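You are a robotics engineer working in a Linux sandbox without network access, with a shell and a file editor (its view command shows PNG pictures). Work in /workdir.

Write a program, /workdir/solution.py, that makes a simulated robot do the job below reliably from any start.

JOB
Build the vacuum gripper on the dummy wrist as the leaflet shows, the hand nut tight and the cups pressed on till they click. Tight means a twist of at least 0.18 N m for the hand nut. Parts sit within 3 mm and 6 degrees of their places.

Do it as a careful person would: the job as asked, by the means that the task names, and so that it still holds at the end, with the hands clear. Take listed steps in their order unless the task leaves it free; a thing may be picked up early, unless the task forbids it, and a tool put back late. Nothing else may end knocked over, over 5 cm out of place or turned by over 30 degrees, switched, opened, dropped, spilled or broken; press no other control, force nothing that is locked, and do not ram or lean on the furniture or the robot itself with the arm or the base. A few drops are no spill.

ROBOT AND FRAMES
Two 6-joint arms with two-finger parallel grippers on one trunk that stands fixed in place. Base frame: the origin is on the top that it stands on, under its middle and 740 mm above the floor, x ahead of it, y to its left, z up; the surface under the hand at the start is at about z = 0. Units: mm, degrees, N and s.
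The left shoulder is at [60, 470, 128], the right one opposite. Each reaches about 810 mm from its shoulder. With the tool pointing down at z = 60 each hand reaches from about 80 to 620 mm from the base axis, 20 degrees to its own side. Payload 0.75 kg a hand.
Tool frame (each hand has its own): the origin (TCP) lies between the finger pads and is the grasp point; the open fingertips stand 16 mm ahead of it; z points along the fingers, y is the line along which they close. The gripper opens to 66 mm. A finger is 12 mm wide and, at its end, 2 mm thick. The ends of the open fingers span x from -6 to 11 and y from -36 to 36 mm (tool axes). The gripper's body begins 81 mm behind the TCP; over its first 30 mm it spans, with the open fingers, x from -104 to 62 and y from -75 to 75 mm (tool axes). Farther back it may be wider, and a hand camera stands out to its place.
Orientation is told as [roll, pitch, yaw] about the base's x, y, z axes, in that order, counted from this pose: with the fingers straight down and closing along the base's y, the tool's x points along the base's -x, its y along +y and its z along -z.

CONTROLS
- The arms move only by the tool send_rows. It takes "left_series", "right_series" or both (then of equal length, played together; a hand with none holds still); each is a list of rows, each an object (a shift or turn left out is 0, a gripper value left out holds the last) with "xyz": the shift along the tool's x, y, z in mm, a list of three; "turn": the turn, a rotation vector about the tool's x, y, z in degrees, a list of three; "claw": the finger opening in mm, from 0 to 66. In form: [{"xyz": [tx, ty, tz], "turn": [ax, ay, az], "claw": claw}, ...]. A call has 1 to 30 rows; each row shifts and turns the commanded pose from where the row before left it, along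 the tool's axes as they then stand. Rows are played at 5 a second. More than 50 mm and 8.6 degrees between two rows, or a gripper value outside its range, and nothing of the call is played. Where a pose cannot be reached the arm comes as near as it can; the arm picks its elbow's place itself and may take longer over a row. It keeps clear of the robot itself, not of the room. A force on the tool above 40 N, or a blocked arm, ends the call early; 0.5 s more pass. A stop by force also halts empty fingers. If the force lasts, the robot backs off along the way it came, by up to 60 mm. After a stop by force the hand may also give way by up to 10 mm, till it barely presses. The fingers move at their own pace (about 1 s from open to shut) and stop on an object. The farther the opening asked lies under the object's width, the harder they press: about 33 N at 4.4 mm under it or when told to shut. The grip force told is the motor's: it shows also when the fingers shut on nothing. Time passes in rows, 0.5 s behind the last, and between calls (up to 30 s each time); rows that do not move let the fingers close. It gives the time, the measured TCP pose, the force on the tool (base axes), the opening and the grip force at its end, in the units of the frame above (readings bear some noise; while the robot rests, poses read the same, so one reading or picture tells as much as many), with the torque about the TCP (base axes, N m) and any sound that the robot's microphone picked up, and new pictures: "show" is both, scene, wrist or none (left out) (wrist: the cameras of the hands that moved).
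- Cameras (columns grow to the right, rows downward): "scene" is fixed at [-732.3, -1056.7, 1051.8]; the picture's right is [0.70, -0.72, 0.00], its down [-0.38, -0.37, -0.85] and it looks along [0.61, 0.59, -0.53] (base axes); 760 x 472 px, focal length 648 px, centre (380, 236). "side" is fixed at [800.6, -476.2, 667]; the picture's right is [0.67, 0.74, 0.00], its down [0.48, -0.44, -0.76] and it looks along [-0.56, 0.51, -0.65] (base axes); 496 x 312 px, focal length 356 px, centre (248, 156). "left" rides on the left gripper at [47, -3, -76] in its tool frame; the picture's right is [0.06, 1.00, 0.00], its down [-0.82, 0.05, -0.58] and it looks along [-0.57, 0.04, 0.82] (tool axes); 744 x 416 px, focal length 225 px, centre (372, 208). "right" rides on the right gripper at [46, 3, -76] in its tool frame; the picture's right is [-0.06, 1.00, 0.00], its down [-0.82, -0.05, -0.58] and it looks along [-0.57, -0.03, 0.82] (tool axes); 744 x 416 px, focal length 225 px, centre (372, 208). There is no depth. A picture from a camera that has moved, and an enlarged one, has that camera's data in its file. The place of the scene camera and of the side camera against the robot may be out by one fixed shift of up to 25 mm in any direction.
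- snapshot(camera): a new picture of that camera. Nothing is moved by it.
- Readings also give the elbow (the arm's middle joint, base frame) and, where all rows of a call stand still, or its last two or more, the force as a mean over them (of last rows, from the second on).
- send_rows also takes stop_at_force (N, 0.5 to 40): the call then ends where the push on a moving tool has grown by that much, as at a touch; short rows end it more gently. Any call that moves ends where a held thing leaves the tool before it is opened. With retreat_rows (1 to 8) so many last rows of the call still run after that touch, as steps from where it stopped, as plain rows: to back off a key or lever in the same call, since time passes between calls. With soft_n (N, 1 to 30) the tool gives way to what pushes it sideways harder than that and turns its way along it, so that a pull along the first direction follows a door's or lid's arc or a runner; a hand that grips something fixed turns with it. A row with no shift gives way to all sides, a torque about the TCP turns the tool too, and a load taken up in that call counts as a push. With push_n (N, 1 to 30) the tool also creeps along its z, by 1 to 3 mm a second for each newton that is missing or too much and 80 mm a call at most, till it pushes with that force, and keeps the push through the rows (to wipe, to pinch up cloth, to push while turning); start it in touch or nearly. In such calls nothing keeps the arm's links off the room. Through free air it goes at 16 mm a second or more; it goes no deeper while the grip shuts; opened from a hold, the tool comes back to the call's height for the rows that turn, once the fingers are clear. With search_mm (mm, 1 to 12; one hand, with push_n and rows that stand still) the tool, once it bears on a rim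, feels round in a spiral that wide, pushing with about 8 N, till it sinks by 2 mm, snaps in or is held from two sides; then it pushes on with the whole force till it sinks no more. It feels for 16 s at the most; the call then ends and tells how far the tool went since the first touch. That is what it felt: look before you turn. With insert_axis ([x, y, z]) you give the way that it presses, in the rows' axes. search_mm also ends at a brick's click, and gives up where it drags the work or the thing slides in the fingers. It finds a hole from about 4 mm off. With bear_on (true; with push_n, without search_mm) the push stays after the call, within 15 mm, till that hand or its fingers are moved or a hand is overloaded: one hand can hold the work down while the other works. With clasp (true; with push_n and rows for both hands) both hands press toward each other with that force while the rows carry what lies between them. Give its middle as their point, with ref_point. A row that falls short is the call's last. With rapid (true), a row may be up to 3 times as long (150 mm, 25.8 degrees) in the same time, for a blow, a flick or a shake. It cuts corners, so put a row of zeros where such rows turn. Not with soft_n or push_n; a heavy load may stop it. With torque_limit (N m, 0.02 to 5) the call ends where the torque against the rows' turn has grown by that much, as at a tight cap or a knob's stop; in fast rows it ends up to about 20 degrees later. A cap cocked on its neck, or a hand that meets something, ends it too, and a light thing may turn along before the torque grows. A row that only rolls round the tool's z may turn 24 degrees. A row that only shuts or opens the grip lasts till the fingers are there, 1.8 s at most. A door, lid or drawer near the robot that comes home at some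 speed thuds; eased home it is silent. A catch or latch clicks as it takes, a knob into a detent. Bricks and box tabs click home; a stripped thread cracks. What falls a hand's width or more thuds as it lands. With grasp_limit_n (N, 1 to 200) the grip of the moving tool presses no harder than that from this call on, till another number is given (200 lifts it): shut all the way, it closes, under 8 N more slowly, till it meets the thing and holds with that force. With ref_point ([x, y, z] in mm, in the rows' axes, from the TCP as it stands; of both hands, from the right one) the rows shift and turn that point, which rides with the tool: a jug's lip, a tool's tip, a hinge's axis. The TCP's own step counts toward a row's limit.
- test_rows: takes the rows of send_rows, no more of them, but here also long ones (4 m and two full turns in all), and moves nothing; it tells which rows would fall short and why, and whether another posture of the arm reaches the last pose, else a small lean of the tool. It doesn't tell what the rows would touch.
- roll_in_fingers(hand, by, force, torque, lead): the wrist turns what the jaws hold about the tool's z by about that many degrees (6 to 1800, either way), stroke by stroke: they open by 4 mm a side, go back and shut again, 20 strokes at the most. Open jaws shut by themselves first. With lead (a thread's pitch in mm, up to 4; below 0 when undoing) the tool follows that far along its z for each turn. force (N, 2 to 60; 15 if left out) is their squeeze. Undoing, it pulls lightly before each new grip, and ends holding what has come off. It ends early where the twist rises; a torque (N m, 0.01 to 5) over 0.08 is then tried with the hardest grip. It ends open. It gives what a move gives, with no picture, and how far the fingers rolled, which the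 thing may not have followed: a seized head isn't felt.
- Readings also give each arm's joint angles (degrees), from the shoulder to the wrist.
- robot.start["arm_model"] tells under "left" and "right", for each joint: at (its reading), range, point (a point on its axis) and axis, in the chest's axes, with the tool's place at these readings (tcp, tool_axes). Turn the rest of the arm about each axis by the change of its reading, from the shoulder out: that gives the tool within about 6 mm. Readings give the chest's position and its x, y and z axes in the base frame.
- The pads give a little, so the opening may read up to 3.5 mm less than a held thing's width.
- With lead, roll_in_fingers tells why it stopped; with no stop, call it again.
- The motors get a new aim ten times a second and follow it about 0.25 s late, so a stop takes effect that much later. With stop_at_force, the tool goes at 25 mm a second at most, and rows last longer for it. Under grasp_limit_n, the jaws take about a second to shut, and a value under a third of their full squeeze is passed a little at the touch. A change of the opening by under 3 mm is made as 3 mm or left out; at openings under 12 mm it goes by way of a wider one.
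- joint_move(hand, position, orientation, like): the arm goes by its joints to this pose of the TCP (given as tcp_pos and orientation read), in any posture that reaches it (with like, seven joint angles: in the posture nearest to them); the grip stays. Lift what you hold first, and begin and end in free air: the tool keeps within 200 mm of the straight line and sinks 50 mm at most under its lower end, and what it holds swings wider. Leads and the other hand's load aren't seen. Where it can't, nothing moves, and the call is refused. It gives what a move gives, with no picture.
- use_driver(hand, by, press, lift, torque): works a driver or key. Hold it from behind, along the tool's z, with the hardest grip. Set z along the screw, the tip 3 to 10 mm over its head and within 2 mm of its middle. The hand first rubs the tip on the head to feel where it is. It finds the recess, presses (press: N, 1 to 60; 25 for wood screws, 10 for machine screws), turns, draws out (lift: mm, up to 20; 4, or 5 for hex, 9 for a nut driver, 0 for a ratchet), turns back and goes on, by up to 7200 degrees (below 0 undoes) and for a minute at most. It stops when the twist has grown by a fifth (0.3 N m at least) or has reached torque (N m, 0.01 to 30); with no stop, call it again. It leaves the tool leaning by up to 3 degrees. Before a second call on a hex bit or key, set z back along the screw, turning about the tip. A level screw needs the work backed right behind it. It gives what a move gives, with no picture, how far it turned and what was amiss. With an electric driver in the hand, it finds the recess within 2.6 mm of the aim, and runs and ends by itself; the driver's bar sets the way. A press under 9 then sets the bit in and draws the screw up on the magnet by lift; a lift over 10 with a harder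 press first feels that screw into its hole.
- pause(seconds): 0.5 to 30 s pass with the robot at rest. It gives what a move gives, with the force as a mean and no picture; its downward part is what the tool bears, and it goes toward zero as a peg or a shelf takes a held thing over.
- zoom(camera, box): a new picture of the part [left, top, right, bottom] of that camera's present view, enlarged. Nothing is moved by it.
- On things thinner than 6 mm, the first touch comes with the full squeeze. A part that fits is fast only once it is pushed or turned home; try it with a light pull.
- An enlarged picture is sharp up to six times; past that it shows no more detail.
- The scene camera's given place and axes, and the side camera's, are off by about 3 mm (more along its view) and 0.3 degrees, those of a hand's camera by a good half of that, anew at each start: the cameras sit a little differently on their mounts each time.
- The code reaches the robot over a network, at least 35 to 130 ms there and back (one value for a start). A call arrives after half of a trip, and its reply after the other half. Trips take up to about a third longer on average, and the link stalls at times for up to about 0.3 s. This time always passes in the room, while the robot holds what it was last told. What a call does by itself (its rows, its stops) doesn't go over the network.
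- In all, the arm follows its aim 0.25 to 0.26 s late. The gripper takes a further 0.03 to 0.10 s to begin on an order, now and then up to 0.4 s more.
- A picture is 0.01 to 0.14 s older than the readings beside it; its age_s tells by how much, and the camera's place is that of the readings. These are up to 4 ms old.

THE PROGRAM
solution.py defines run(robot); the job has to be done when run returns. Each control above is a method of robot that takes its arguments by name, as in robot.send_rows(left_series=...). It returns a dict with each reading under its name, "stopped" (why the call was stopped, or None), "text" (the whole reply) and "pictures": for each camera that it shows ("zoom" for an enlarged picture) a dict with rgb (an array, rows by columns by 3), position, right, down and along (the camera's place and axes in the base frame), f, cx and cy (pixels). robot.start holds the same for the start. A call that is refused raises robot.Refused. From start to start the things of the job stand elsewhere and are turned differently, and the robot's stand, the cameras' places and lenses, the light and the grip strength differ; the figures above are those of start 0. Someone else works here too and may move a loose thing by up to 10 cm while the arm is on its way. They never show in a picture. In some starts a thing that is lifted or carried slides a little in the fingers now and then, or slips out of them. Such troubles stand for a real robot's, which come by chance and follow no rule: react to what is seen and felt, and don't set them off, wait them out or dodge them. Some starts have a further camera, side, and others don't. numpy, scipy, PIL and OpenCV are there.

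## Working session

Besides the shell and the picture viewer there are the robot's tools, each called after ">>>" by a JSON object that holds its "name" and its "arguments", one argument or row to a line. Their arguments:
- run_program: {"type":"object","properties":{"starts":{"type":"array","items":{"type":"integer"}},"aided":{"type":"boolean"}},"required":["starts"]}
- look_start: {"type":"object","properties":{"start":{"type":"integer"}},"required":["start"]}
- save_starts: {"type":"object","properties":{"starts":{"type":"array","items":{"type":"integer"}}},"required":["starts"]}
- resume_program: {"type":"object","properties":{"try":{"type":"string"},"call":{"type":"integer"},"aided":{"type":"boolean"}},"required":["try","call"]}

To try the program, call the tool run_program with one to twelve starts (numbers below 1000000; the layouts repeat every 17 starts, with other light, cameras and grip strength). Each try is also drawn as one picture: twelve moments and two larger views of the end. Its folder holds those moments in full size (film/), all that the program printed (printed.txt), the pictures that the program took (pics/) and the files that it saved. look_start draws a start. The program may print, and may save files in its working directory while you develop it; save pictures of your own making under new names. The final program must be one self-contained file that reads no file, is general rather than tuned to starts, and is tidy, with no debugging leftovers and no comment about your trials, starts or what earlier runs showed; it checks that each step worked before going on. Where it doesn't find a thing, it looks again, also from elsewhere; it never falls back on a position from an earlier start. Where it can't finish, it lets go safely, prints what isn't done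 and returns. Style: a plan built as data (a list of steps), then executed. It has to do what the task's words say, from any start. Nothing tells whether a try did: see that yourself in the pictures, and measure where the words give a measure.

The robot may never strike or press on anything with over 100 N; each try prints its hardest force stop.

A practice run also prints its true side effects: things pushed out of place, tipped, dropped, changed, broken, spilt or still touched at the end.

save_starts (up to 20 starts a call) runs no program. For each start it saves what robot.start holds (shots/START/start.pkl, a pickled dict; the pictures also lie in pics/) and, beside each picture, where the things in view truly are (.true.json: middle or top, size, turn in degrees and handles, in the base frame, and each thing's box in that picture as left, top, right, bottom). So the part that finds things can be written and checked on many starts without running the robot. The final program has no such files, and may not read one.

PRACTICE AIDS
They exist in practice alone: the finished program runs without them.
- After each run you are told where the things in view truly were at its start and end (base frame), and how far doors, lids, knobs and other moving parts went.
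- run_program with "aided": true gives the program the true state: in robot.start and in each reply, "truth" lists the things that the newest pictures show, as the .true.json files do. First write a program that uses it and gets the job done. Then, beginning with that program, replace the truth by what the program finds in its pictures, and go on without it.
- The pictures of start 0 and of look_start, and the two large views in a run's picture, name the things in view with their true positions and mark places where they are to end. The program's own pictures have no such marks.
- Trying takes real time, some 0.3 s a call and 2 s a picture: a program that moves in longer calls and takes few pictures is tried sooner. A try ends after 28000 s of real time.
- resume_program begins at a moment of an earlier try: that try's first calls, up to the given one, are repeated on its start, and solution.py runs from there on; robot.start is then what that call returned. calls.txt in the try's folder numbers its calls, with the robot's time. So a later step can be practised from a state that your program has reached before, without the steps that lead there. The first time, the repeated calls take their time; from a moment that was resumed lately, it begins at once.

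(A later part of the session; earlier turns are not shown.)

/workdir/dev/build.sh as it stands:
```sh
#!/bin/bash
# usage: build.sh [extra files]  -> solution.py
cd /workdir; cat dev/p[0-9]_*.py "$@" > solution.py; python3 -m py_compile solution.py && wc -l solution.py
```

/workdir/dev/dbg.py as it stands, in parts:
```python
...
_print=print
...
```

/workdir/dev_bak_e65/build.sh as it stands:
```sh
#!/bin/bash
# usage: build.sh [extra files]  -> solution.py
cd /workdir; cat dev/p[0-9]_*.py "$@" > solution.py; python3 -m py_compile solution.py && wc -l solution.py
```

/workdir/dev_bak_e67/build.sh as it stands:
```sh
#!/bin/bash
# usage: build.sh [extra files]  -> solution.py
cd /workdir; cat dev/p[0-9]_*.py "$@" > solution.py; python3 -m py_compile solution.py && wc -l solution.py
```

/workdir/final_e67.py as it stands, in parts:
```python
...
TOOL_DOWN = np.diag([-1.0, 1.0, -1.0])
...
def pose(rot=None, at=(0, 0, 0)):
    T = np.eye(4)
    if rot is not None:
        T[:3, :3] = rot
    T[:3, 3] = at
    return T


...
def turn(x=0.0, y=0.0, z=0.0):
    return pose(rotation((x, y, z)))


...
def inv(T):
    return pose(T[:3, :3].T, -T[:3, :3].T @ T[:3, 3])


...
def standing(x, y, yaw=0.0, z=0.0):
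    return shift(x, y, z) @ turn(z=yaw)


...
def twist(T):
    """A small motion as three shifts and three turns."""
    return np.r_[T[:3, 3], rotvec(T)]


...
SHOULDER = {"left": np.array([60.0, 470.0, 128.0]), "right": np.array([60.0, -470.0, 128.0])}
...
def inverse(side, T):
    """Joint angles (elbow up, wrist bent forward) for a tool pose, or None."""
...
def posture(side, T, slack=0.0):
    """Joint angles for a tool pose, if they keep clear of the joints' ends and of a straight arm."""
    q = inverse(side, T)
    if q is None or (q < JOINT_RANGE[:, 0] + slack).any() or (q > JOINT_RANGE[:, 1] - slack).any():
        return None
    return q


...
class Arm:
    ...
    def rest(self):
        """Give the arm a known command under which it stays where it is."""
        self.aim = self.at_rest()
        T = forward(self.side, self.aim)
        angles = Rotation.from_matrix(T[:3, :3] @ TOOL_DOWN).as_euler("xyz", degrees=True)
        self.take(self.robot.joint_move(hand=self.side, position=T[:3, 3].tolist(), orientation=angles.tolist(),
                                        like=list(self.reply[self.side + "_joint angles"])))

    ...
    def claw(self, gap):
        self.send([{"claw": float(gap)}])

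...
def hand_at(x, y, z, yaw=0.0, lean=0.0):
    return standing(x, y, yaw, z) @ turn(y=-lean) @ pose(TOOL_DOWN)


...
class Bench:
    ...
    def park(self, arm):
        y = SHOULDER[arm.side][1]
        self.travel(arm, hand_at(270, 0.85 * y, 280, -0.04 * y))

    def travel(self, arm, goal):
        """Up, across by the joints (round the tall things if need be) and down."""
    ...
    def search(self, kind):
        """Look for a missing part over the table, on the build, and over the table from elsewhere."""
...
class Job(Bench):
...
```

View /workdir/pics/a.png

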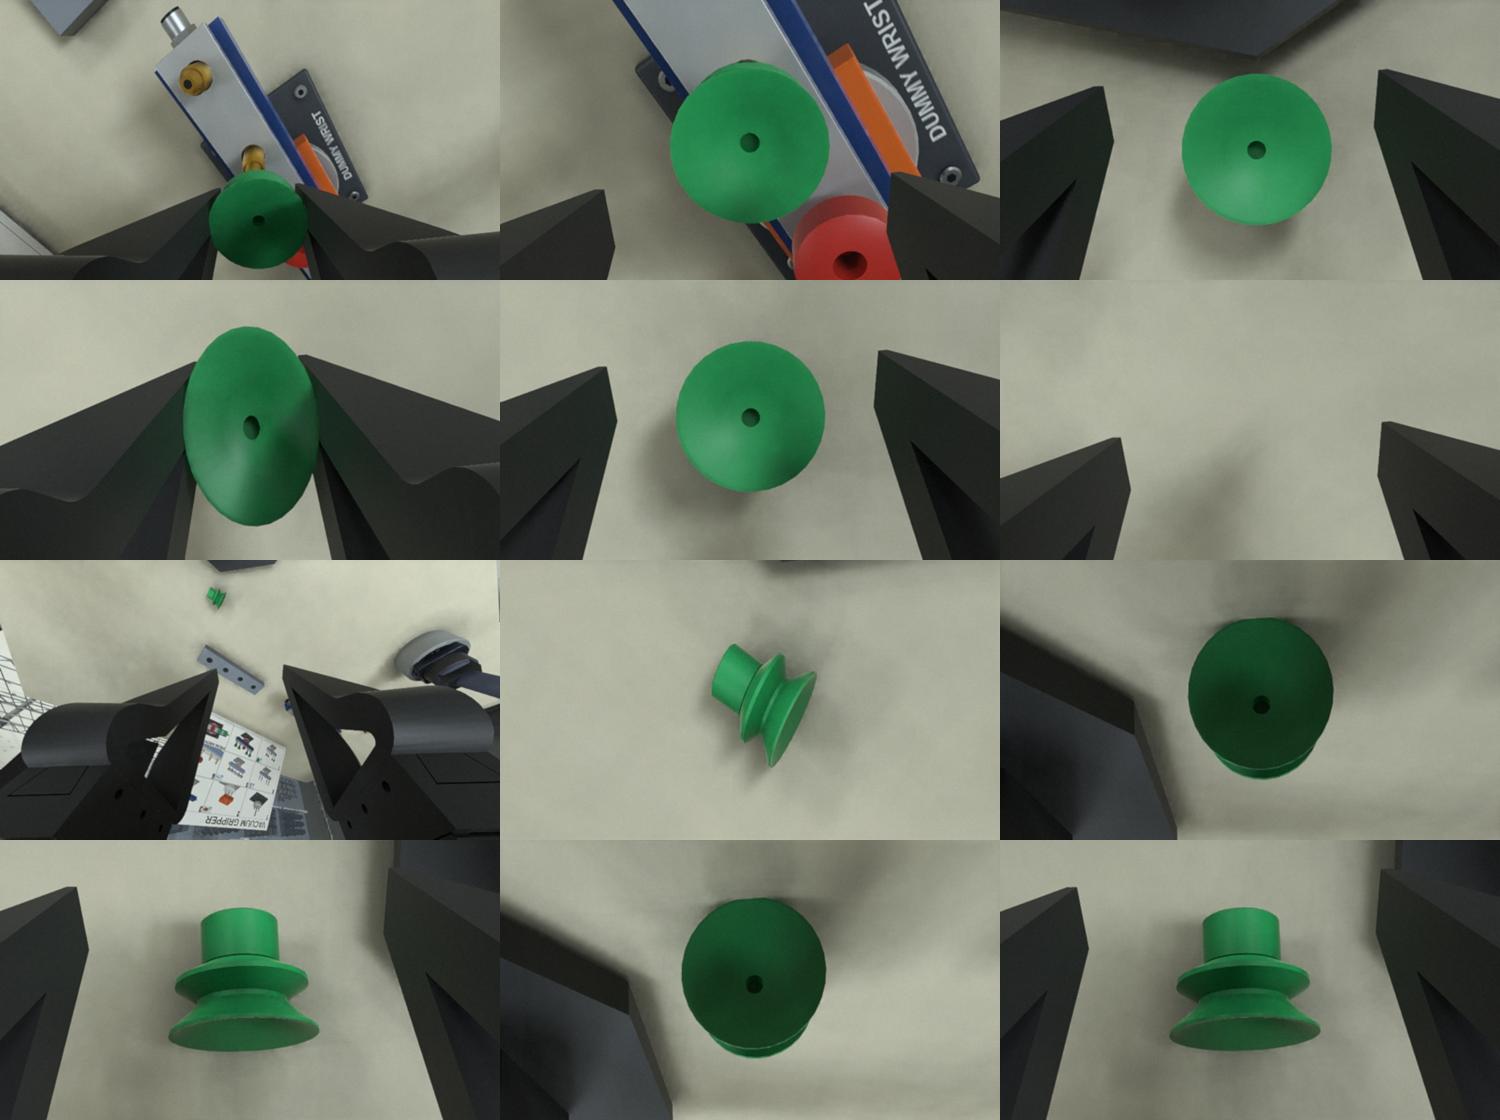

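>>> {"name": "run_program", "arguments": {
  "starts": [334,343,317,351],
  "aided": false
}}

```text
start 334: the program ran to its end; ended at 1086 s after 619 calls; force stops 0; side effects: none; picture: runs/074_start334/film.png
truly, at the start (base frame, mm): wrist adapter middle [126.0, 141.0, 8.0], turned 12.0 degrees; vacuum manifold middle [335.0, 162.0, 11.0], turned -108.0 degrees; cup stem middle [187.0, -220.0, 26.0], turned -34.0 degrees; cup stem middle [195.0, -319.0, 26.0], turned 16.0 degrees; cup stem middle [214.0, 28.0, 26.0], turned -12.0 degrees; cup stem middle [247.0, -517.0, 26.0], turned -80.0 degrees; clamp strip middle [174.0, 288.0, 18.0], turned -66.0 degrees; hand nut middle [354.0, -50.0, 9.0], turned -28.0 degrees; suction cup middle [146.0, -99.0, 12.0], turned 100.0 degrees; suction cup middle [378.0, -134.0, 12.0], turned -60.0 degrees; suction cup middle [292.0, -178.0, 12.0], turned 60.0 degrees; suction cup middle [182.0, -424.0, 12.0], turned -75.0 degrees; stem holder middle [305.0, -305.0, 9.0], turned -90.0 degrees; leaflet middle [576.0, -119.0, 133.0], turned -93.0 degrees; strip rest middle [174.0, 288.0, 7.0], turned -66.0 degrees
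truly, at the end (base frame, mm): wrist adapter middle [255.0, -70.0, 50.0], turned 90.0 degrees; vacuum manifold middle [255.0, -70.0, 69.0], turned 89.0 degrees; cup stem middle [255.0, -23.0, 93.0], turned -34.0 degrees; cup stem middle [254.0, -157.0, 93.0], turned 134.0 degrees; cup stem middle [254.0, -117.0, 93.0], turned -76.0 degrees; cup stem middle [256.0, 17.0, 93.0], turned -15.0 degrees; clamp strip middle [255.0, -71.0, 88.0], turned -90.0 degrees; hand nut middle [255.0, -70.0, 101.0], turned 148.0 degrees; suction cup middle [254.0, -117.0, 122.0], turned -19.0 degrees; suction cup middle [256.0, 17.0, 122.0], turned -28.0 degrees; suction cup middle [255.0, -23.0, 122.0], turned 122.0 degrees; suction cup middle [254.0, -157.0, 122.0], turned 0.0 degrees; stem holder middle [305.0, -305.0, 9.0], turned -90.0 degrees; strip rest middle [174.0, 288.0, 7.0], turned -66.0 degrees
[214] fit the stem at -47 mm: the move was stopped: stopped in row 18 (right hand): the held thing left the tool; the commanded pose is now the measured one
[564] fit the cup at -87 mm: the arm fell short of a pose
[569] fit the cup at -87 mm: the arm fell short of a pose
[619] The vacuum gripper is built.

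start 343: the program ran to its end; ended at 768 s after 491 calls; force stops 0; side effects: none; picture: runs/074_start343/film.png
truly, at the start (base frame, mm): wrist adapter middle [387.0, 24.0, 8.0], turned 160.0 degrees; vacuum manifold middle [141.0, 168.0, 11.0], turned 80.0 degrees; cup stem middle [297.0, -460.0, 26.0], turned -101.0 degrees; cup stem middle [191.0, -202.0, 26.0], turned 11.0 degrees; cup stem middle [420.0, -171.0, 26.0], turned 93.0 degrees; cup stem middle [349.0, -169.0, 26.0], turned -92.0 degrees; clamp strip middle [302.0, 194.0, 18.0], turned -88.0 degrees; hand nut middle [251.0, 36.0, 9.0], turned 105.0 degrees; suction cup middle [229.0, -123.0, 12.0], turned -41.0 degrees; suction cup middle [218.0, -365.0, 12.0], turned 155.0 degrees; suction cup middle [456.0, -321.0, 12.0], turned -141.0 degrees; suction cup middle [333.0, -538.0, 12.0], turned -116.0 degrees; stem holder middle [355.0, -305.0, 9.0], turned -90.0 degrees; strip rest middle [302.0, 194.0, 7.0], turned -88.0 degrees; leaflet middle [597.0, 15.0, 133.0], turned -95.0 degrees
truly, at the end (base frame, mm): wrist adapter middle [305.0, -70.0, 50.0], turned 90.0 degrees; vacuum manifold middle [305.0, -70.0, 69.0], turned 90.0 degrees; cup stem middle [304.0, 17.0, 93.0], turned -46.0 degrees; cup stem middle [305.0, -23.0, 93.0], turned 15.0 degrees; cup stem middle [306.0, -117.0, 93.0], turned 106.0 degrees; cup stem middle [306.0, -157.0, 93.0], turned -17.0 degrees; clamp strip middle [305.0, -70.0, 88.0], turned -89.0 degrees; hand nut middle [305.0, -70.0, 101.0], turned 168.0 degrees; suction cup middle [306.0, -157.0, 122.0], turned -101.0 degrees; suction cup middle [306.0, -117.0, 122.0], turned -145.0 degrees; suction cup middle [305.0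, -23.0, 122.0], turned -66.0 degrees; suction cup middle [304.0, 17.0, 122.0], turned -42.0 degrees; stem holder middle [355.0, -305.0, 9.0], turned -90.0 degrees; strip rest middle [302.0, 194.0, 7.0], turned -88.0 degrees
[491] The vacuum gripper is built.

start 317: the program ran to its end; ended at 924 s after 602 calls; force stops 0; side effects: none; picture: runs/074_start317/film.png
truly, at the start (base frame, mm): wrist adapter middle [126.0, 141.0, 8.0], turned 12.0 degrees; vacuum manifold middle [335.0, 162.0, 11.0], turned -108.0 degrees; cup stem middle [187.0, -220.0, 26.0], turned -34.0 degrees; cup stem middle [195.0, -319.0, 26.0], turned 16.0 degrees; cup stem middle [214.0, 28.0, 26.0], turned -12.0 degrees; cup stem middle [247.0, -517.0, 26.0], turned -80.0 degrees; clamp strip middle [174.0, 288.0, 18.0], turned -66.0 degrees; hand nut middle [354.0, -50.0, 9.0], turned -28.0 degrees; suction cup middle [146.0, -99.0, 12.0], turned 100.0 degrees; suction cup middle [378.0, -134.0, 12.0], turned -60.0 degrees; suction cup middle [292.0, -178.0, 12.0], turned 60.0 degrees; suction cup middle [182.0, -424.0, 12.0], turned -75.0 degrees; stem holder middle [305.0, -305.0, 9.0], turned -90.0 degrees; leaflet middle [576.0, -119.0, 133.0], turned -93.0 degrees; strip rest middle [174.0, 288.0, 7.0], turned -66.0 degrees
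truly, at the end (base frame, mm): wrist adapter middle [255.0, -70.0, 50.0], turned 90.0 degrees; vacuum manifold middle [255.0, -70.0, 69.0], turned 90.0 degrees; cup stem middle [255.0, -23.0, 93.0], turned -45.0 degrees; cup stem middle [255.0, -117.0, 93.0], turned 45.0 degrees; cup stem middle [254.0, 17.0, 93.0], turned 15.0 degrees; cup stem middle [256.0, -157.0, 93.0], turned -5.0 degrees; clamp strip middle [255.0, -70.0, 88.0], turned -90.0 degrees; hand nut middle [255.0, -70.0, 101.0], turned 137.0 degrees; suction cup middle [255.0, -23.0, 122.0], turned 11.0 degrees; suction cup middle [256.0, -157.0, 122.0], turned -138.0 degrees; suction cup middle [254.0, 17.0, 122.0], turned 74.0 degrees; suction cup middle [255.0, -117.0, 122.0], turned -29.0 degrees; stem holder middle [305.0, -305.0, 9.0], turned -90.0 degrees; strip rest middle [173.0, 288.0, 7.0], turned -66.0 degrees
[294] fit the clamp strip: the arm fell short of a pose
[424] fit the cup at +87 mm: the cup is no longer where it was
[484] fit the cup at -47 mm: the arm fell short of a pose
[602] The vacuum gripper is built.

start 351: the program ran to its end; ended at 814 s after 526 calls; force stops 0; side effects: none; picture: runs/074_start351/film.png
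truly, at the start (base frame, mm): wrist adapter middle [126.0, 142.0, 8.0], turned 12.0 degrees; vacuum manifold middle [334.0, 162.0, 11.0], turned -108.0 degrees; cup stem middle [187.0, -219.0, 26.0], turned -34.0 degrees; cup stem middle [195.0, -319.0, 26.0], turned 16.0 degrees; cup stem middle [214.0, 28.0, 26.0], turned -12.0 degrees; cup stem middle [247.0, -517.0, 26.0], turned -80.0 degrees; clamp strip middle [173.0, 288.0, 18.0], turned -66.0 degrees; hand nut middle [354.0, -50.0, 9.0], turned -28.0 degrees; suction cup middle [146.0, -99.0, 12.0], turned 100.0 degrees; suction cup middle [378.0, -133.0, 12.0], turned -60.0 degrees; suction cup middle [292.0, -178.0, 12.0], turned 60.0 degrees; suction cup middle [182.0, -424.0, 12.0], turned -75.0 degrees; stem holder middle [305.0, -305.0, 9.0], turned -90.0 degrees; leaflet middle [576.0, -119.0, 133.0], turned -93.0 degrees; strip rest middle [173.0, 288.0, 7.0], turned -66.0 degrees
truly, at the end (base frame, mm): wrist adapter middle [255.0, -70.0, 50.0], turned 90.0 degrees; vacuum manifold middle [255.0, -70.0, 69.0], turned 91.0 degrees; cup stem middle [256.0, -156.0, 93.0], turned -68.0 degrees; cup stem middle [254.0, -23.0, 93.0], turned 36.0 degrees; cup stem middle [253.0, 17.0, 93.0], turned 18.0 degrees; cup stem middle [256.0, -116.0, 93.0], turned -15.0 degrees; clamp strip middle [255.0, -70.0, 88.0], turned -89.0 degrees; hand nut middle [255.0, -70.0, 101.0], turned 151.0 degrees; suction cup middle [256.0, -116.0, 122.0], turned -18.0 degrees; suction cup middle [254.0, -23.0, 122.0], turned -13.0 degrees; suction cup middle [253.0, 17.0, 122.0], turned 74.0 degrees; suction cup middle [256.0, -156.0, 122.0], turned 1.0 degrees; stem holder middle [305.0, -305.0, 9.0], turned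 -90.0 degrees; strip rest middle [173.0, 288.0, 7.0], turned -66.0 degrees
[526] The vacuum gripper is built.
```

```bash
cd /workdir; for r in 074_start334 074_start317; do echo == $r; awk '/SHORT/{p=1} /PRINT/{if(p)print; p=0} /TAKE/{t=$0} p{if(/SHORT/)print t; print}' runs/$r/log.txt | cut -c1-330 | grep -v -E "^(left|chest|time|right_(elbow|ft|finger))" ; done
```

```text
== 074_start334
[204] TAKE stem right slant 0 0 cost 0.2 room 31.5 (201.8 -317.2 -0.8 | 0.0 tilt 0.3) q [ 47. -14. 145.  -0.  49.   3.] [61. 14. 95.  0. 71.  0.]
[213]    SHORT by travel from [ 47.2 -16.2 143.6  -1.   55.3   0.7] to [60.5 12.2 92.1 -1.  78.6 -1.1] got [59.6  8.  86.9 -1.1 87.7 -1.4] aim [60.5 11.9 92.5 -1.1 77.8 -1.6] F [-0.2  0.1 -1. ] joints [59.6, 8.0, 0.0, 86.9, -1.1, 87.7, -1.4] tcp [260.8, -135.1, 191.6] 
 [[ 47. -19. 142.  -1.  60.   1.]
 [ 47. -21. 140.  -1.  64.   1.]
 [ 47. -23. 137.  -1.  68.   1.]
 [ 47. -24. 135.  -1.  72.   1.]
 [ 47. -25. 132.  -1.  75.   1.]
 [ 47. -26. 130.  -1.  79.   1.]
 [ 47. -27. 127.  -1.  83.   1.]
 [ 47. -27. 124.  -1.  86.   1.]
 [ 54.  -8. 104.  -1.  87.  -0.]
 [ 60.  11.  84.  -1.  88.  -1.]
 [ 60.  11.  87.  -1.  85.  -1.]
 [ 60.  11.  90.  -1.  82.  -1.]
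 [ 60.  12.  92.  -1.  79.  -1.]] 
 : 49.9
right_tcp_pos: [260.8, -135.1, 191.6]
right_orientation: [-1.0, 2.6, 61.0]
right_contact_force: [-0.2, 0.1, -1.0]
right_joint angles: [59.6, 8.0, 0.0, 86.9, -1.1, 87.7, -1.4]
right joints allow a turn about the tool's z of: [170.0, -170.0]
heard: thud
stopped in row 18 (right hand): the held thing left the tool; the commanded pose is now the measured one
[214] PRINT fit the stem at -47 mm: the move was stopped: stopped in row 18 (right hand): the held thing left the tool; the commanded pose is now the measured one
[561] TAKE cup right slant 36 36 cost 4.0 room 9.5 (189.5 -422.3 -0.5 | 0.0 tilt 0.2) q [  4.   2. 141.  11.  71.  12.] [ 26.   9. 132.  16.  73.  17.]
[563]    SHORT by travel from [59.8  9.8 87.7 -0.  83.6 -1.5] to [  3.1  -4.9 139.6  10.   82.7  11.4] got [  2.9 -10.  137.    9.7  90.   12.9] aim [  2.9  -5.2 139.5  10.1  82.7  11.1] F [1.3 1.9 8. ] joints [3.0, -10.0, 0.0, 136.9, 9.7, 90.0, 12.9] tcp [186.0, -429.8, 96.0] 
 [[ 60.  10.  86.  -0.  86.  -1.]
 [ 31.  -5. 105.   5.  98.   8.]
 [  3. -19. 125.  10. 111.  17.]
 [  3. -18. 127.  10. 108.  16.]
 [  3. -17. 129.  10. 104.  16.]
 [  3. -15. 131.  10. 101.  15.]
 [  3. -14. 133.  10.  97.  14.]
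 [  3. -12. 135.  10.  94.  14.]
 [  3. -10. 137.  10.  90.  13.]
 [  3.  -7. 138.  10.  86.  12.]
 [  3.  -5. 140.  10.  83.  11.]] 
 left_joint angles: [17.9, -25.8, 0.0, 104.4, 4.1, 101.1, -2.1]
right_tcp_pos: [186.0, -429.8, 96.0]
right_orientation: [-0.2, 38.0, -13.3]
right_contact_force: [1.3, 1.9, 8.0]
right_joint angles: [3.0, -10.0, 0.0, 136.9, 9.7, 90.0, 12.9]
right hand out of reach, approached as far as the arm can: row 24 (row 24: the arm would meet the robot's body; short by 15.0 mm and 0.0 degrees)
right joints allow a turn about the tool's z of: [160.0, -180.0]
[564] PRINT fit the cup at -87 mm: the arm fell short of a pose
[565] TAKE cup right slant 44 44 cost 6.4 room 9.2 (189.5 -422.3 -0.5 | 0.0 tilt 0.2) q [ 41.   7. 139. -14.  76. 169.] [ 57.  15. 127. -13.  81. 168.]
[568]    SHORT by travel from [  3.  -10.3 136.7   9.6  90.1  13.1] to [ 40.    0.5 138.  -14.5  86.8 165.1] got [ 39.8  -5.7 135.1 -14.5  95.4 162.7] aim [ 40.1   0.2 137.9 -14.6  86.8 165.1] F [ 1.   1.2 11. ] joints [39.8, -5.7, 0.0, 135.1, -14.5, 95.4, 162.7] tcp [187.8, -428.5, 105.3] 
 [[  3. -12. 135.  10.  94.  14.]
 [  3. -14. 133.  10.  97.  14.]
 [  3. -16. 131.  10. 101.  15.]
 [  3. -17. 129.  10. 104.  16.]
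 [  3. -18. 127.  10. 107.  16.]
 [  3. -19. 125.  10. 111.  17.]
 [ 21. -17. 125.  -3. 113.  88.]
 [ 40. -15. 125. -16. 115. 158.]
 [ 40. -14. 127. -15. 111. 159.]
 [ 40. -12. 129. -15. 108. 160.]
 [ 40. -11. 131. -15. 105. 161.]
 [ 40.  -9. 133. -15. 101. 162.]
 [ 40.  -7. 134. -14.  98. 162.]
 [ 40.  -5. 136. -14.  94. 163.]
 [ 40.  -2. 137. -14.  90. 164.]
 [ 40.   0. 138. -14.  87. 165.]] 
 ft_joint angles: [17.9, -25.8, 0.0, 104.4, 4.1, 101.1, -2.1]
right_tcp_pos: [187.8, -428.5, 105.3]
right_orientation: [-1.9, -46.7, -117.5]
right_contact_force: [1.0, 1.2, 11.0]
right_joint angles: [39.8, -5.7, 0.0, 135.1, -14.5, 95.4, 162.7]
right hand out of reach, approached as far as the arm can: row 9 (row 9: the arm would meet the robot's body; short by 4.0 mm and 0.0 degrees)
right joints allow a turn about the tool's z of: [10.0, -330.0]
[569] PRINT fit the cup at -87 mm: the arm fell short of a pose
== 074_start317
[280] TAKE clamp strip left slant 10 10 cost 7.0 room 12.0 (174.8 292.6 13.5 | 114.9 tilt 0.9) q [-54. -19. 152.  -5.  38.  14.] [-68.  40.  54.  -4.  77.  21.]
[293]    SHORT by slide from [-72.4  36.5  49.6  -7.4  84.4  18.1] to [-67.6  41.2  41.5  -7.8  88.   22.4] got [-67.1  42.9  37.9  -7.8  90.2  22.5] aim [-66.7  39.9  41.3  -8.1  88.2  23.3] F [-4.2  8.5 -4. ] joints [67.1, 42.9, 0.0, 37.9, 7.8, 90.2, -22.6] tcp [258.9, -70.3, 160.3] 
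 [[-71.  37.  48.  -7.  85.  19.]
 [-70.  38.  47.  -8.  86.  20.]
 [-70.  39.  45.  -8.  86.  21.]
 [-69.  40.  43.  -8.  87.  22.]
 [-68.  41.  41.  -8.  88.  22.]] 
 ion: [-3.7, -11.4, -89.9]
right_tcp_pos: [261.5, -408.9, 280.4]
right_orientation: [-0.8, 2.8, 20.0]
right_contact_force: [0.4, 0.3, 0.6]
right_joint angles: [17.7, -25.3, 0.0, 104.8, -0.9, 103.3, -2.6]
[294] PRINT fit the clamp strip: the arm fell short of a pose
[481] TAKE cup right slant 36 36 cost 2.7 room 12.9 (193.4 -420.3 1.0 | -0.0 tilt 0.2) q [  4.   3. 141.  12.  71.  12.] [ 33.  14. 123.  11.  77.  12.]
[483]    SHORT by travel from [ 66.2  28.6  58.8  -2.   95.  -26.1] to [  3.4  -4.5 138.4  10.2  83.4  11.7] got [  3.5  -8.4 136.4   9.9  89.2  13.2] aim [  3.3  -4.5 138.6  10.3  83.   11.7] F [0.  0.4 1.8] joints [3.5, -8.4, 0.0, 136.4, 10.0, 89.3, 13.1] tcp [190.3, -427.4, 92.2] 
 [[ 66.  29.  56.  -2.  97. -26.]
 [ 35.   5.  90.   4. 104.  -4.]
 [  3. -18. 124.  11. 111.  17.]
 [  3. -17. 126.  10. 108.  17.]
 [  3. -16. 128.  10. 105.  16.]
 [  3. -15. 130.  10. 101.  15.]
 [  3. -13. 132.  10.  98.  15.]
 [  3. -11. 134.  10.  94.  14.]
 [  3.  -9. 136.  10.  91.  13.]
 [  3.  -7. 137.  10.  87.  12.]
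 [  3.  -4. 138.  10.  83.  12.]] 
 left_joint angles: [17.4, -25.9, 0.0, 105.0, 4.3, 100.7, -2.5]
right_tcp_pos: [190.3, -427.4, 92.2]
right_orientation: [-0.4, 38.3, -13.3]
right_contact_force: [0.0, 0.4, 1.8]
right_joint angles: [3.5, -8.4, 0.0, 136.4, 10.0, 89.3, 13.1]
right hand out of reach, approached as far as the arm can: row 27 (row 27: the arm would meet the robot's body; short by 11.0 mm and 0.0 degrees)
right joints allow a turn about the tool's z of: [160.0, -180.0]
[484] PRINT fit the cup at -47 mm: the arm fell short of a pose
```

```bash
cd /workdir; cat dev/t_map.py; echo ------; cat dev/t_probe.py; echo -----; ls runs | awk -F_ '{print $1}' | uniq | tr '\n' ' '; grep -l "meet the robot" runs/*/log.txt runs/*/printed.txt 2>/dev/null | head -20
```

```text
def run(robot):
    job=resumed(robot,'clamp_strip'); robot=job.robot
    try:
        move=job.choose(STRIP,0); job.take(move); arm=move.arm
        goal=job.line_up(move,0); F=arm.in_hand; mid=shift(*(goal@F)[:3,3])
        for dx,dy,da in [(0,1.5,0),(0,3,0),(0,0,0),(0,-1.5,0),(1.5,1,0),(-1.5,1,0),(0,1,1),(0,1,-1)]:
            G=shift(dx,dy)@mid@turn(z=da)@inv(mid)@goal
            arm.sink(G,(42,39)); arm.settle(G,F,(0.6,0.6,1,1,0.4)); seq=[]
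            for h in (34,29,25,21):
                arm.sink(G,(h,),free=False); d=arm.miss(arm.q-0*arm.q,goal,F); seq.append('%.0f(%.1f,%.1f,%.1f)'%(d[2],d[0],d[1],d[5]))
                if d[2]>h+3: break
            _print((dx,dy,da),' '.join(seq),'OK' if d[2]<23.5 else '--')
            arm.ease(); arm.rise(48-d[2])
    except Exception as e: note(traceback.format_exc()); print('EXC',repr(e))
    finish(robot)
------
import re
def run(robot):
    job=Job(robot)
    for arm in job.arms: job.park(arm); arm.rest()
    arm=job.arms[1]
    job.travel(arm,hand_at(260,-430,190,10,-30))
    out=[]
    for r in (108,115,122,130):
      for lean in (20,28,36,44):
        line=[]
        for h in (0,20,40,70,110,160):
            at=SHOULDER['right']*(1,1,0)+r*np.array([math.cos(.22),math.sin(.22),0])
            T=standing(*at[:2],12.6)@CUP.grip(-lean,8)
            if T[0,2]>0: T=standing(*at[:2],12.6+180)@CUP.grip(lean,8)
            T=shift(z=h)@T; q=inverse('right',T)
            rows=arm.rows([q],4.0)
            txt=robot.test_rows(right_series=rows)['text']
            out.append((r,lean,h,q,T,txt))
            m=re.findall(r'short by ([\d.]+)',txt)
            line.append('ok' if 'fall short' not in txt else 'x'+'/'.join(m))
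        _print(r,lean,q.round(0),line)
    for o in out:
        if 'fall short' in o[5]: _print(o[:3],o[5][:400]); break
    pickle.dump(out,open('probe.pkl','wb'))
-----
002 003 004 005 006 007 008 009 010 011 012 013 014 015 016 017 018 019 020 021 022 023 024 025 026 027 028 029 030 031 032 033 034 035 036 037 038 039 040 041 042 043 044 045 046 047 048 049 050 051 052 053 054 055 056 057 058 059 060 061 062 063 064 065 066 067 068 069 070 071 072 073 074 runs/074_start317/log.txt
runs/074_start334/log.txt
runs/030_start218/printed.txt
runs/037_start231/printed.txt
```

```bash
cd /workdir; cat runs/037_start231/printed.txt | cut -c1-400; ls runs/037_start231 runs/036* | head -30; cat > dev/t_foot.py <<'E'
import re
def run(robot):
    job=Job(robot)
    for arm in job.arms: job.park(arm); arm.rest()
    arm=job.arms[1]
    job.travel(arm,hand_at(300,-420,150,10,-20))
    out=[]; t0=time.time()
    for heading in (20,):
     u=np.array([math.cos(math.radians(heading)),math.sin(math.radians(heading)),0])
     for gap in (44,):
      arm.claw(gap)
      for z in (18,60,100,140):
       for lean,side in ((0,0),(15,0),(28,0),(36,0),(44,0),(55,0),(0,30),(0,-30),(25,30),(25,-30),(0,45),(25,45)):
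        line=[]
        for spin in (0,45,90,135,180-12,-45,-90,-135):
            def P(r): return standing(*(SHOULDER['right']+r*u)[:2],heading,z)@turn(y=lean)@turn(x=side)@turn(z=spin)@pose(TOOL_DOWN)
            rs=np.arange(235,85,-6.0)
            qs=[inverse('right',P(r)) for r in rs]
            ok=[posture('right',P(r)) is not None for r in rs]
            if not ok[0]: line.append('  -'); continue
            n=ok.index(False) if False in ok else len(ok)
            rows=arm.rows([qs[0]],12.0); k0=len(rows)
            for a,b in zip(rs[:n-1],rs[1:n]):
                d=twist(inv(P(a))@P(b)); rows.append({'xyz':d[:3].tolist()})
            txt=robot.test_rows(right_series=rows[:30])['text']
            out.append((z,lean,side,spin,k0,[P(r) for r in rs[:n]],txt))
            m=re.search(r'row (\d+): ([^;]*); short by ([\d.]+)',txt)
            line.append('%3.0f%s'%(rs[int(m[1])-k0]+float(m[3]),'b' if 'body' in m[2] else '?') if m and int(m[1])>=k0 else ('<%3.0f'%rs[min(n-1,30-k0)] if not m else 'st'))
        _print(z,lean,side,line)
    for o in out[:1]+out[30:32]: _print(o[:5],o[-1][:900])
    pickle.dump(out,open('probe.pkl','wb'))
E
dev/build.sh dev/dbg.py dev/t_foot.py
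```

```text
108 20 [ 13. -34. 131.   0. 102.   0.] ['x21.0', 'x24.0', 'x24.0', 'x9.0', 'ok', 'ok']
108 28 [ 13. -28. 130.   0. 106.   0.] ['x21.0', 'x24.0', 'x24.0', 'x9.0', 'ok', 'ok']
108 36 [ 13. -22. 128.   0. 109.   0.] ['x19.0', 'x24.0', 'x23.0', 'x10.0', 'ok', 'ok']
108 44 [ 13. -16. 127.   0. 113.   0.] ['x25.0', 'x31.0', 'x28.0', 'x10.0', 'ok', 'ok']
115 20 [ 13. -32. 130.   0. 102.   0.] ['x6.0', 'x13.0', 'x13.0', 'x5.0', 'ok', 'ok']
115 28 [ 13. -26. 129.   0. 106.   0.] ['ok', 'x13.0', 'x13.0', 'x5.0', 'ok', 'ok']
115 36 [ 13. -20. 127.   0. 109.   0.] ['ok', 'x15.0', 'x13.0', 'x5.0', 'ok', 'ok']
115 44 [ 13. -15. 126.   0. 113.   0.] ['ok', 'x19.0', 'x17.0', 'x5.0', 'ok', 'ok']
122 20 [ 13. -31. 129.   0. 101.   0.] ['ok', 'ok', 'ok', 'ok', 'ok', 'ok']
122 28 [ 13. -25. 127.   0. 105.   0.] ['ok', 'ok', 'ok', 'ok', 'ok', 'ok']
122 36 [ 13. -19. 126.   0. 109.   0.] ['ok', 'ok', 'x5.0', 'ok', 'ok', 'ok']
122 44 [ 13. -13. 125.   0. 113.   0.] ['ok', 'x5.0', 'x5.0', 'ok', 'ok', 'ok']
130 20 [ 13. -29. 128.   0. 101.   0.] ['ok', 'ok', 'ok', 'ok', 'ok', 'ok']
130 28 [ 13. -23. 126.   0. 105.   0.] ['ok', 'ok', 'ok', 'ok', 'ok', 'ok']
130 36 [ 13. -17. 125.   0. 109.   0.] ['ok', 'ok', 'ok', 'ok', 'ok', 'ok']
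130 44 [ 13. -12. 123.   0. 113.   0.] ['ok', 'ok', 'ok', 'ok', 'ok', 'ok']
(108, 20, 0) right hand would fall short: row 2 (row 2: the arm would meet the robot's body; short by 21.0 mm and 1.0 degrees; no clear posture reaches the last pose from here)
runs/036_start231:
calls.txt
film
film.png
log.txt
printed.txt
solution.py

runs/037_start231:
calls.txt
film
film.png
log.txt
pics
printed.txt
probe.pkl
solution.py
2130 solution.py
```

>>> {"name": "run_program", "arguments": {
  "starts": [334]
}}

```text
start 334: the program ran to its end; ended at 54 s after 377 calls; force stops 0; side effects: none; picture: runs/075_start334/film.png
truly, at the start (base frame, mm): wrist adapter middle [126.0, 141.0, 8.0], turned 12.0 degrees; vacuum manifold middle [335.0, 162.0, 11.0], turned -108.0 degrees; cup stem middle [187.0, -220.0, 26.0], turned -34.0 degrees; cup stem middle [195.0, -319.0, 26.0], turned 16.0 degrees; cup stem middle [214.0, 28.0, 26.0], turned -12.0 degrees; cup stem middle [247.0, -517.0, 26.0], turned -80.0 degrees; clamp strip middle [174.0, 288.0, 18.0], turned -66.0 degrees; hand nut middle [354.0, -50.0, 9.0], turned -28.0 degrees; suction cup middle [146.0, -99.0, 12.0], turned 100.0 degrees; suction cup middle [378.0, -134.0, 12.0], turned -60.0 degrees; suction cup middle [292.0, -178.0, 12.0], turned 60.0 degrees; suction cup middle [182.0, -424.0, 12.0], turned -75.0 degrees; stem holder middle [305.0, -305.0, 9.0], turned -90.0 degrees; leaflet middle [576.0, -119.0, 133.0], turned -93.0 degrees; strip rest middle [174.0, 288.0, 7.0], turned -66.0 degrees
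truly, at the end (base frame, mm): wrist adapter middle [126.0, 141.0, 8.0], turned 12.0 degrees; vacuum manifold middle [335.0, 162.0, 11.0], turned -108.0 degrees; cup stem middle [187.0, -220.0, 26.0], turned -34.0 degrees; cup stem middle [195.0, -319.0, 26.0], turned 16.0 degrees; cup stem middle [214.0, 28.0, 26.0], turned -12.0 degrees; cup stem middle [247.0, -517.0, 26.0], turned -80.0 degrees; clamp strip middle [174.0, 288.0, 18.0], turned -66.0 degrees; hand nut middle [354.0, -50.0, 9.0], turned -28.0 degrees; suction cup middle [146.0, -99.0, 12.0], turned 100.0 degrees; suction cup middle [378.0, -134.0, 12.0], turned -60.0 degrees; suction cup middle [292.0, -178.0, 12.0], turned 60.0 degrees; suction cup middle [182.0, -424.0, 12.0], turned -75.0 degrees; stem holder middle [305.0, -305.0, 9.0], turned -90.0 degrees; strip rest middle [174.0, 288.0, 7.0], turned -66.0 degrees; leaflet middle [576.0, -119.0, 133.0], turned -93.0 degrees
150b']
60 25 45 ['135b', '140b', '146b', '<175', '133b', '146b', '145b', '136b']
100 0 0 ['124b', '139b', '140b', '128b', '116b', '135b', '139b', '135b']
100 15 0 ['120b', '104b', ' 99b', '114b', '118b', '112b', '101b', '101b']
100 28 0 ['106b', '107b', '104b', '111b', '118b', '114b', '105b', '104b']
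100 36 0 [' 95b', '110b', '109b', '114b', '119b', '117b', '110b', '107b']
100 44 0 ['107b', '114b', '112b', '119b', '122b', '121b', '113b', '113b']
100 55 0 ['< 91', '116b', '116b', '122b', '123b', '122b', '117b', '116b']
100 0 30 ['122b', '104b', '141b', '  -', '122b', '139b', '131b', ' 99b']
100 0 -30 ['127b', '138b', '130b', '102b', '118b', '107b', '141b', '  -']
100 25 30 ['131b', '115b', '103b', '134b', '  -', '134b', '103b', '110b']
100 25 -30 ['136b', '120b', '101b', '112b', '126b', '119b', '103b', '138b']
100 0 45 ['124b', '105b', '142b', '  -', '125b', '140b', '104b', '101b']
100 25 45 ['135b', '119b', '104b', '138b', '133b', '139b', '103b', '114b']
140 0 0 ['< 91', '< 91', '< 91', '< 91', '< 91', '< 91', '< 91', '< 91']
140 15 0 ['< 91', '< 91', '< 91', '< 91', '< 91', '< 91', '< 91', '< 91']
140 28 0 ['< 91', '< 91', '< 91', '< 91', '< 91', '< 91', '< 91', '< 91']
140 36 0 ['< 91', '< 91', '< 91', '< 91', '< 91', '< 91', '< 91', '< 91']
140 44 0 ['< 91', '< 91', '< 91', '< 91', '< 91', '< 91', '< 91', '< 91']
140 55 0 ['< 91', '< 91', '< 91', '< 91', '< 91', '< 91', '< 91', '< 91']
140 0 30 ['< 91', '< 91', '< 91', '<187', '< 91', '< 91', '< 91', '< 91']
140 0 -30 ['< 91', '< 91', '< 91', '< 91', '< 91', '< 91', '< 91', '<187']
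140 25 30 ['< 91', '< 91', '< 91', '< 91', '  -', '< 91', '< 91', '< 91']
140 25 -30 ['< 91', '< 91', '< 91', '< 91', '< 91', '< 91', '< 91', '< 91']
140 0 45 ['< 91', '< 91', '< 91', '  -', '< 91', '< 91', '< 91', '< 91']
140 25 45 ['< 91', '< 91', '< 91', '<103', '  -', '< 91', '< 91', '< 91']
(18, 0, 0, 0, 1) right hand would fall short: row 17, 18, 19, 20, 21, 22, 23, 24, 25 (row 17: the arm would meet the robot's body; short by 4.0 mm and 0.0 degrees; no clear posture reaches the last pose from here)
(18, 36, 0, -90, 2) right hand would fall short: row 19, 20, 21, 22, 23, 24, 25, 26 (row 19: the arm would meet the robot's body; short by 10.0 mm and 0.0 degrees; no clear posture reaches the last pose from here)
(18, 36, 0, -135, 2) right hand would fall short: row 19, 20, 21, 22, 23, 24, 25, 26 (row 19: the arm would meet the robot's body; short by 5.0 mm and 0.0 degrees; no clear posture reaches the last pose from here)
```

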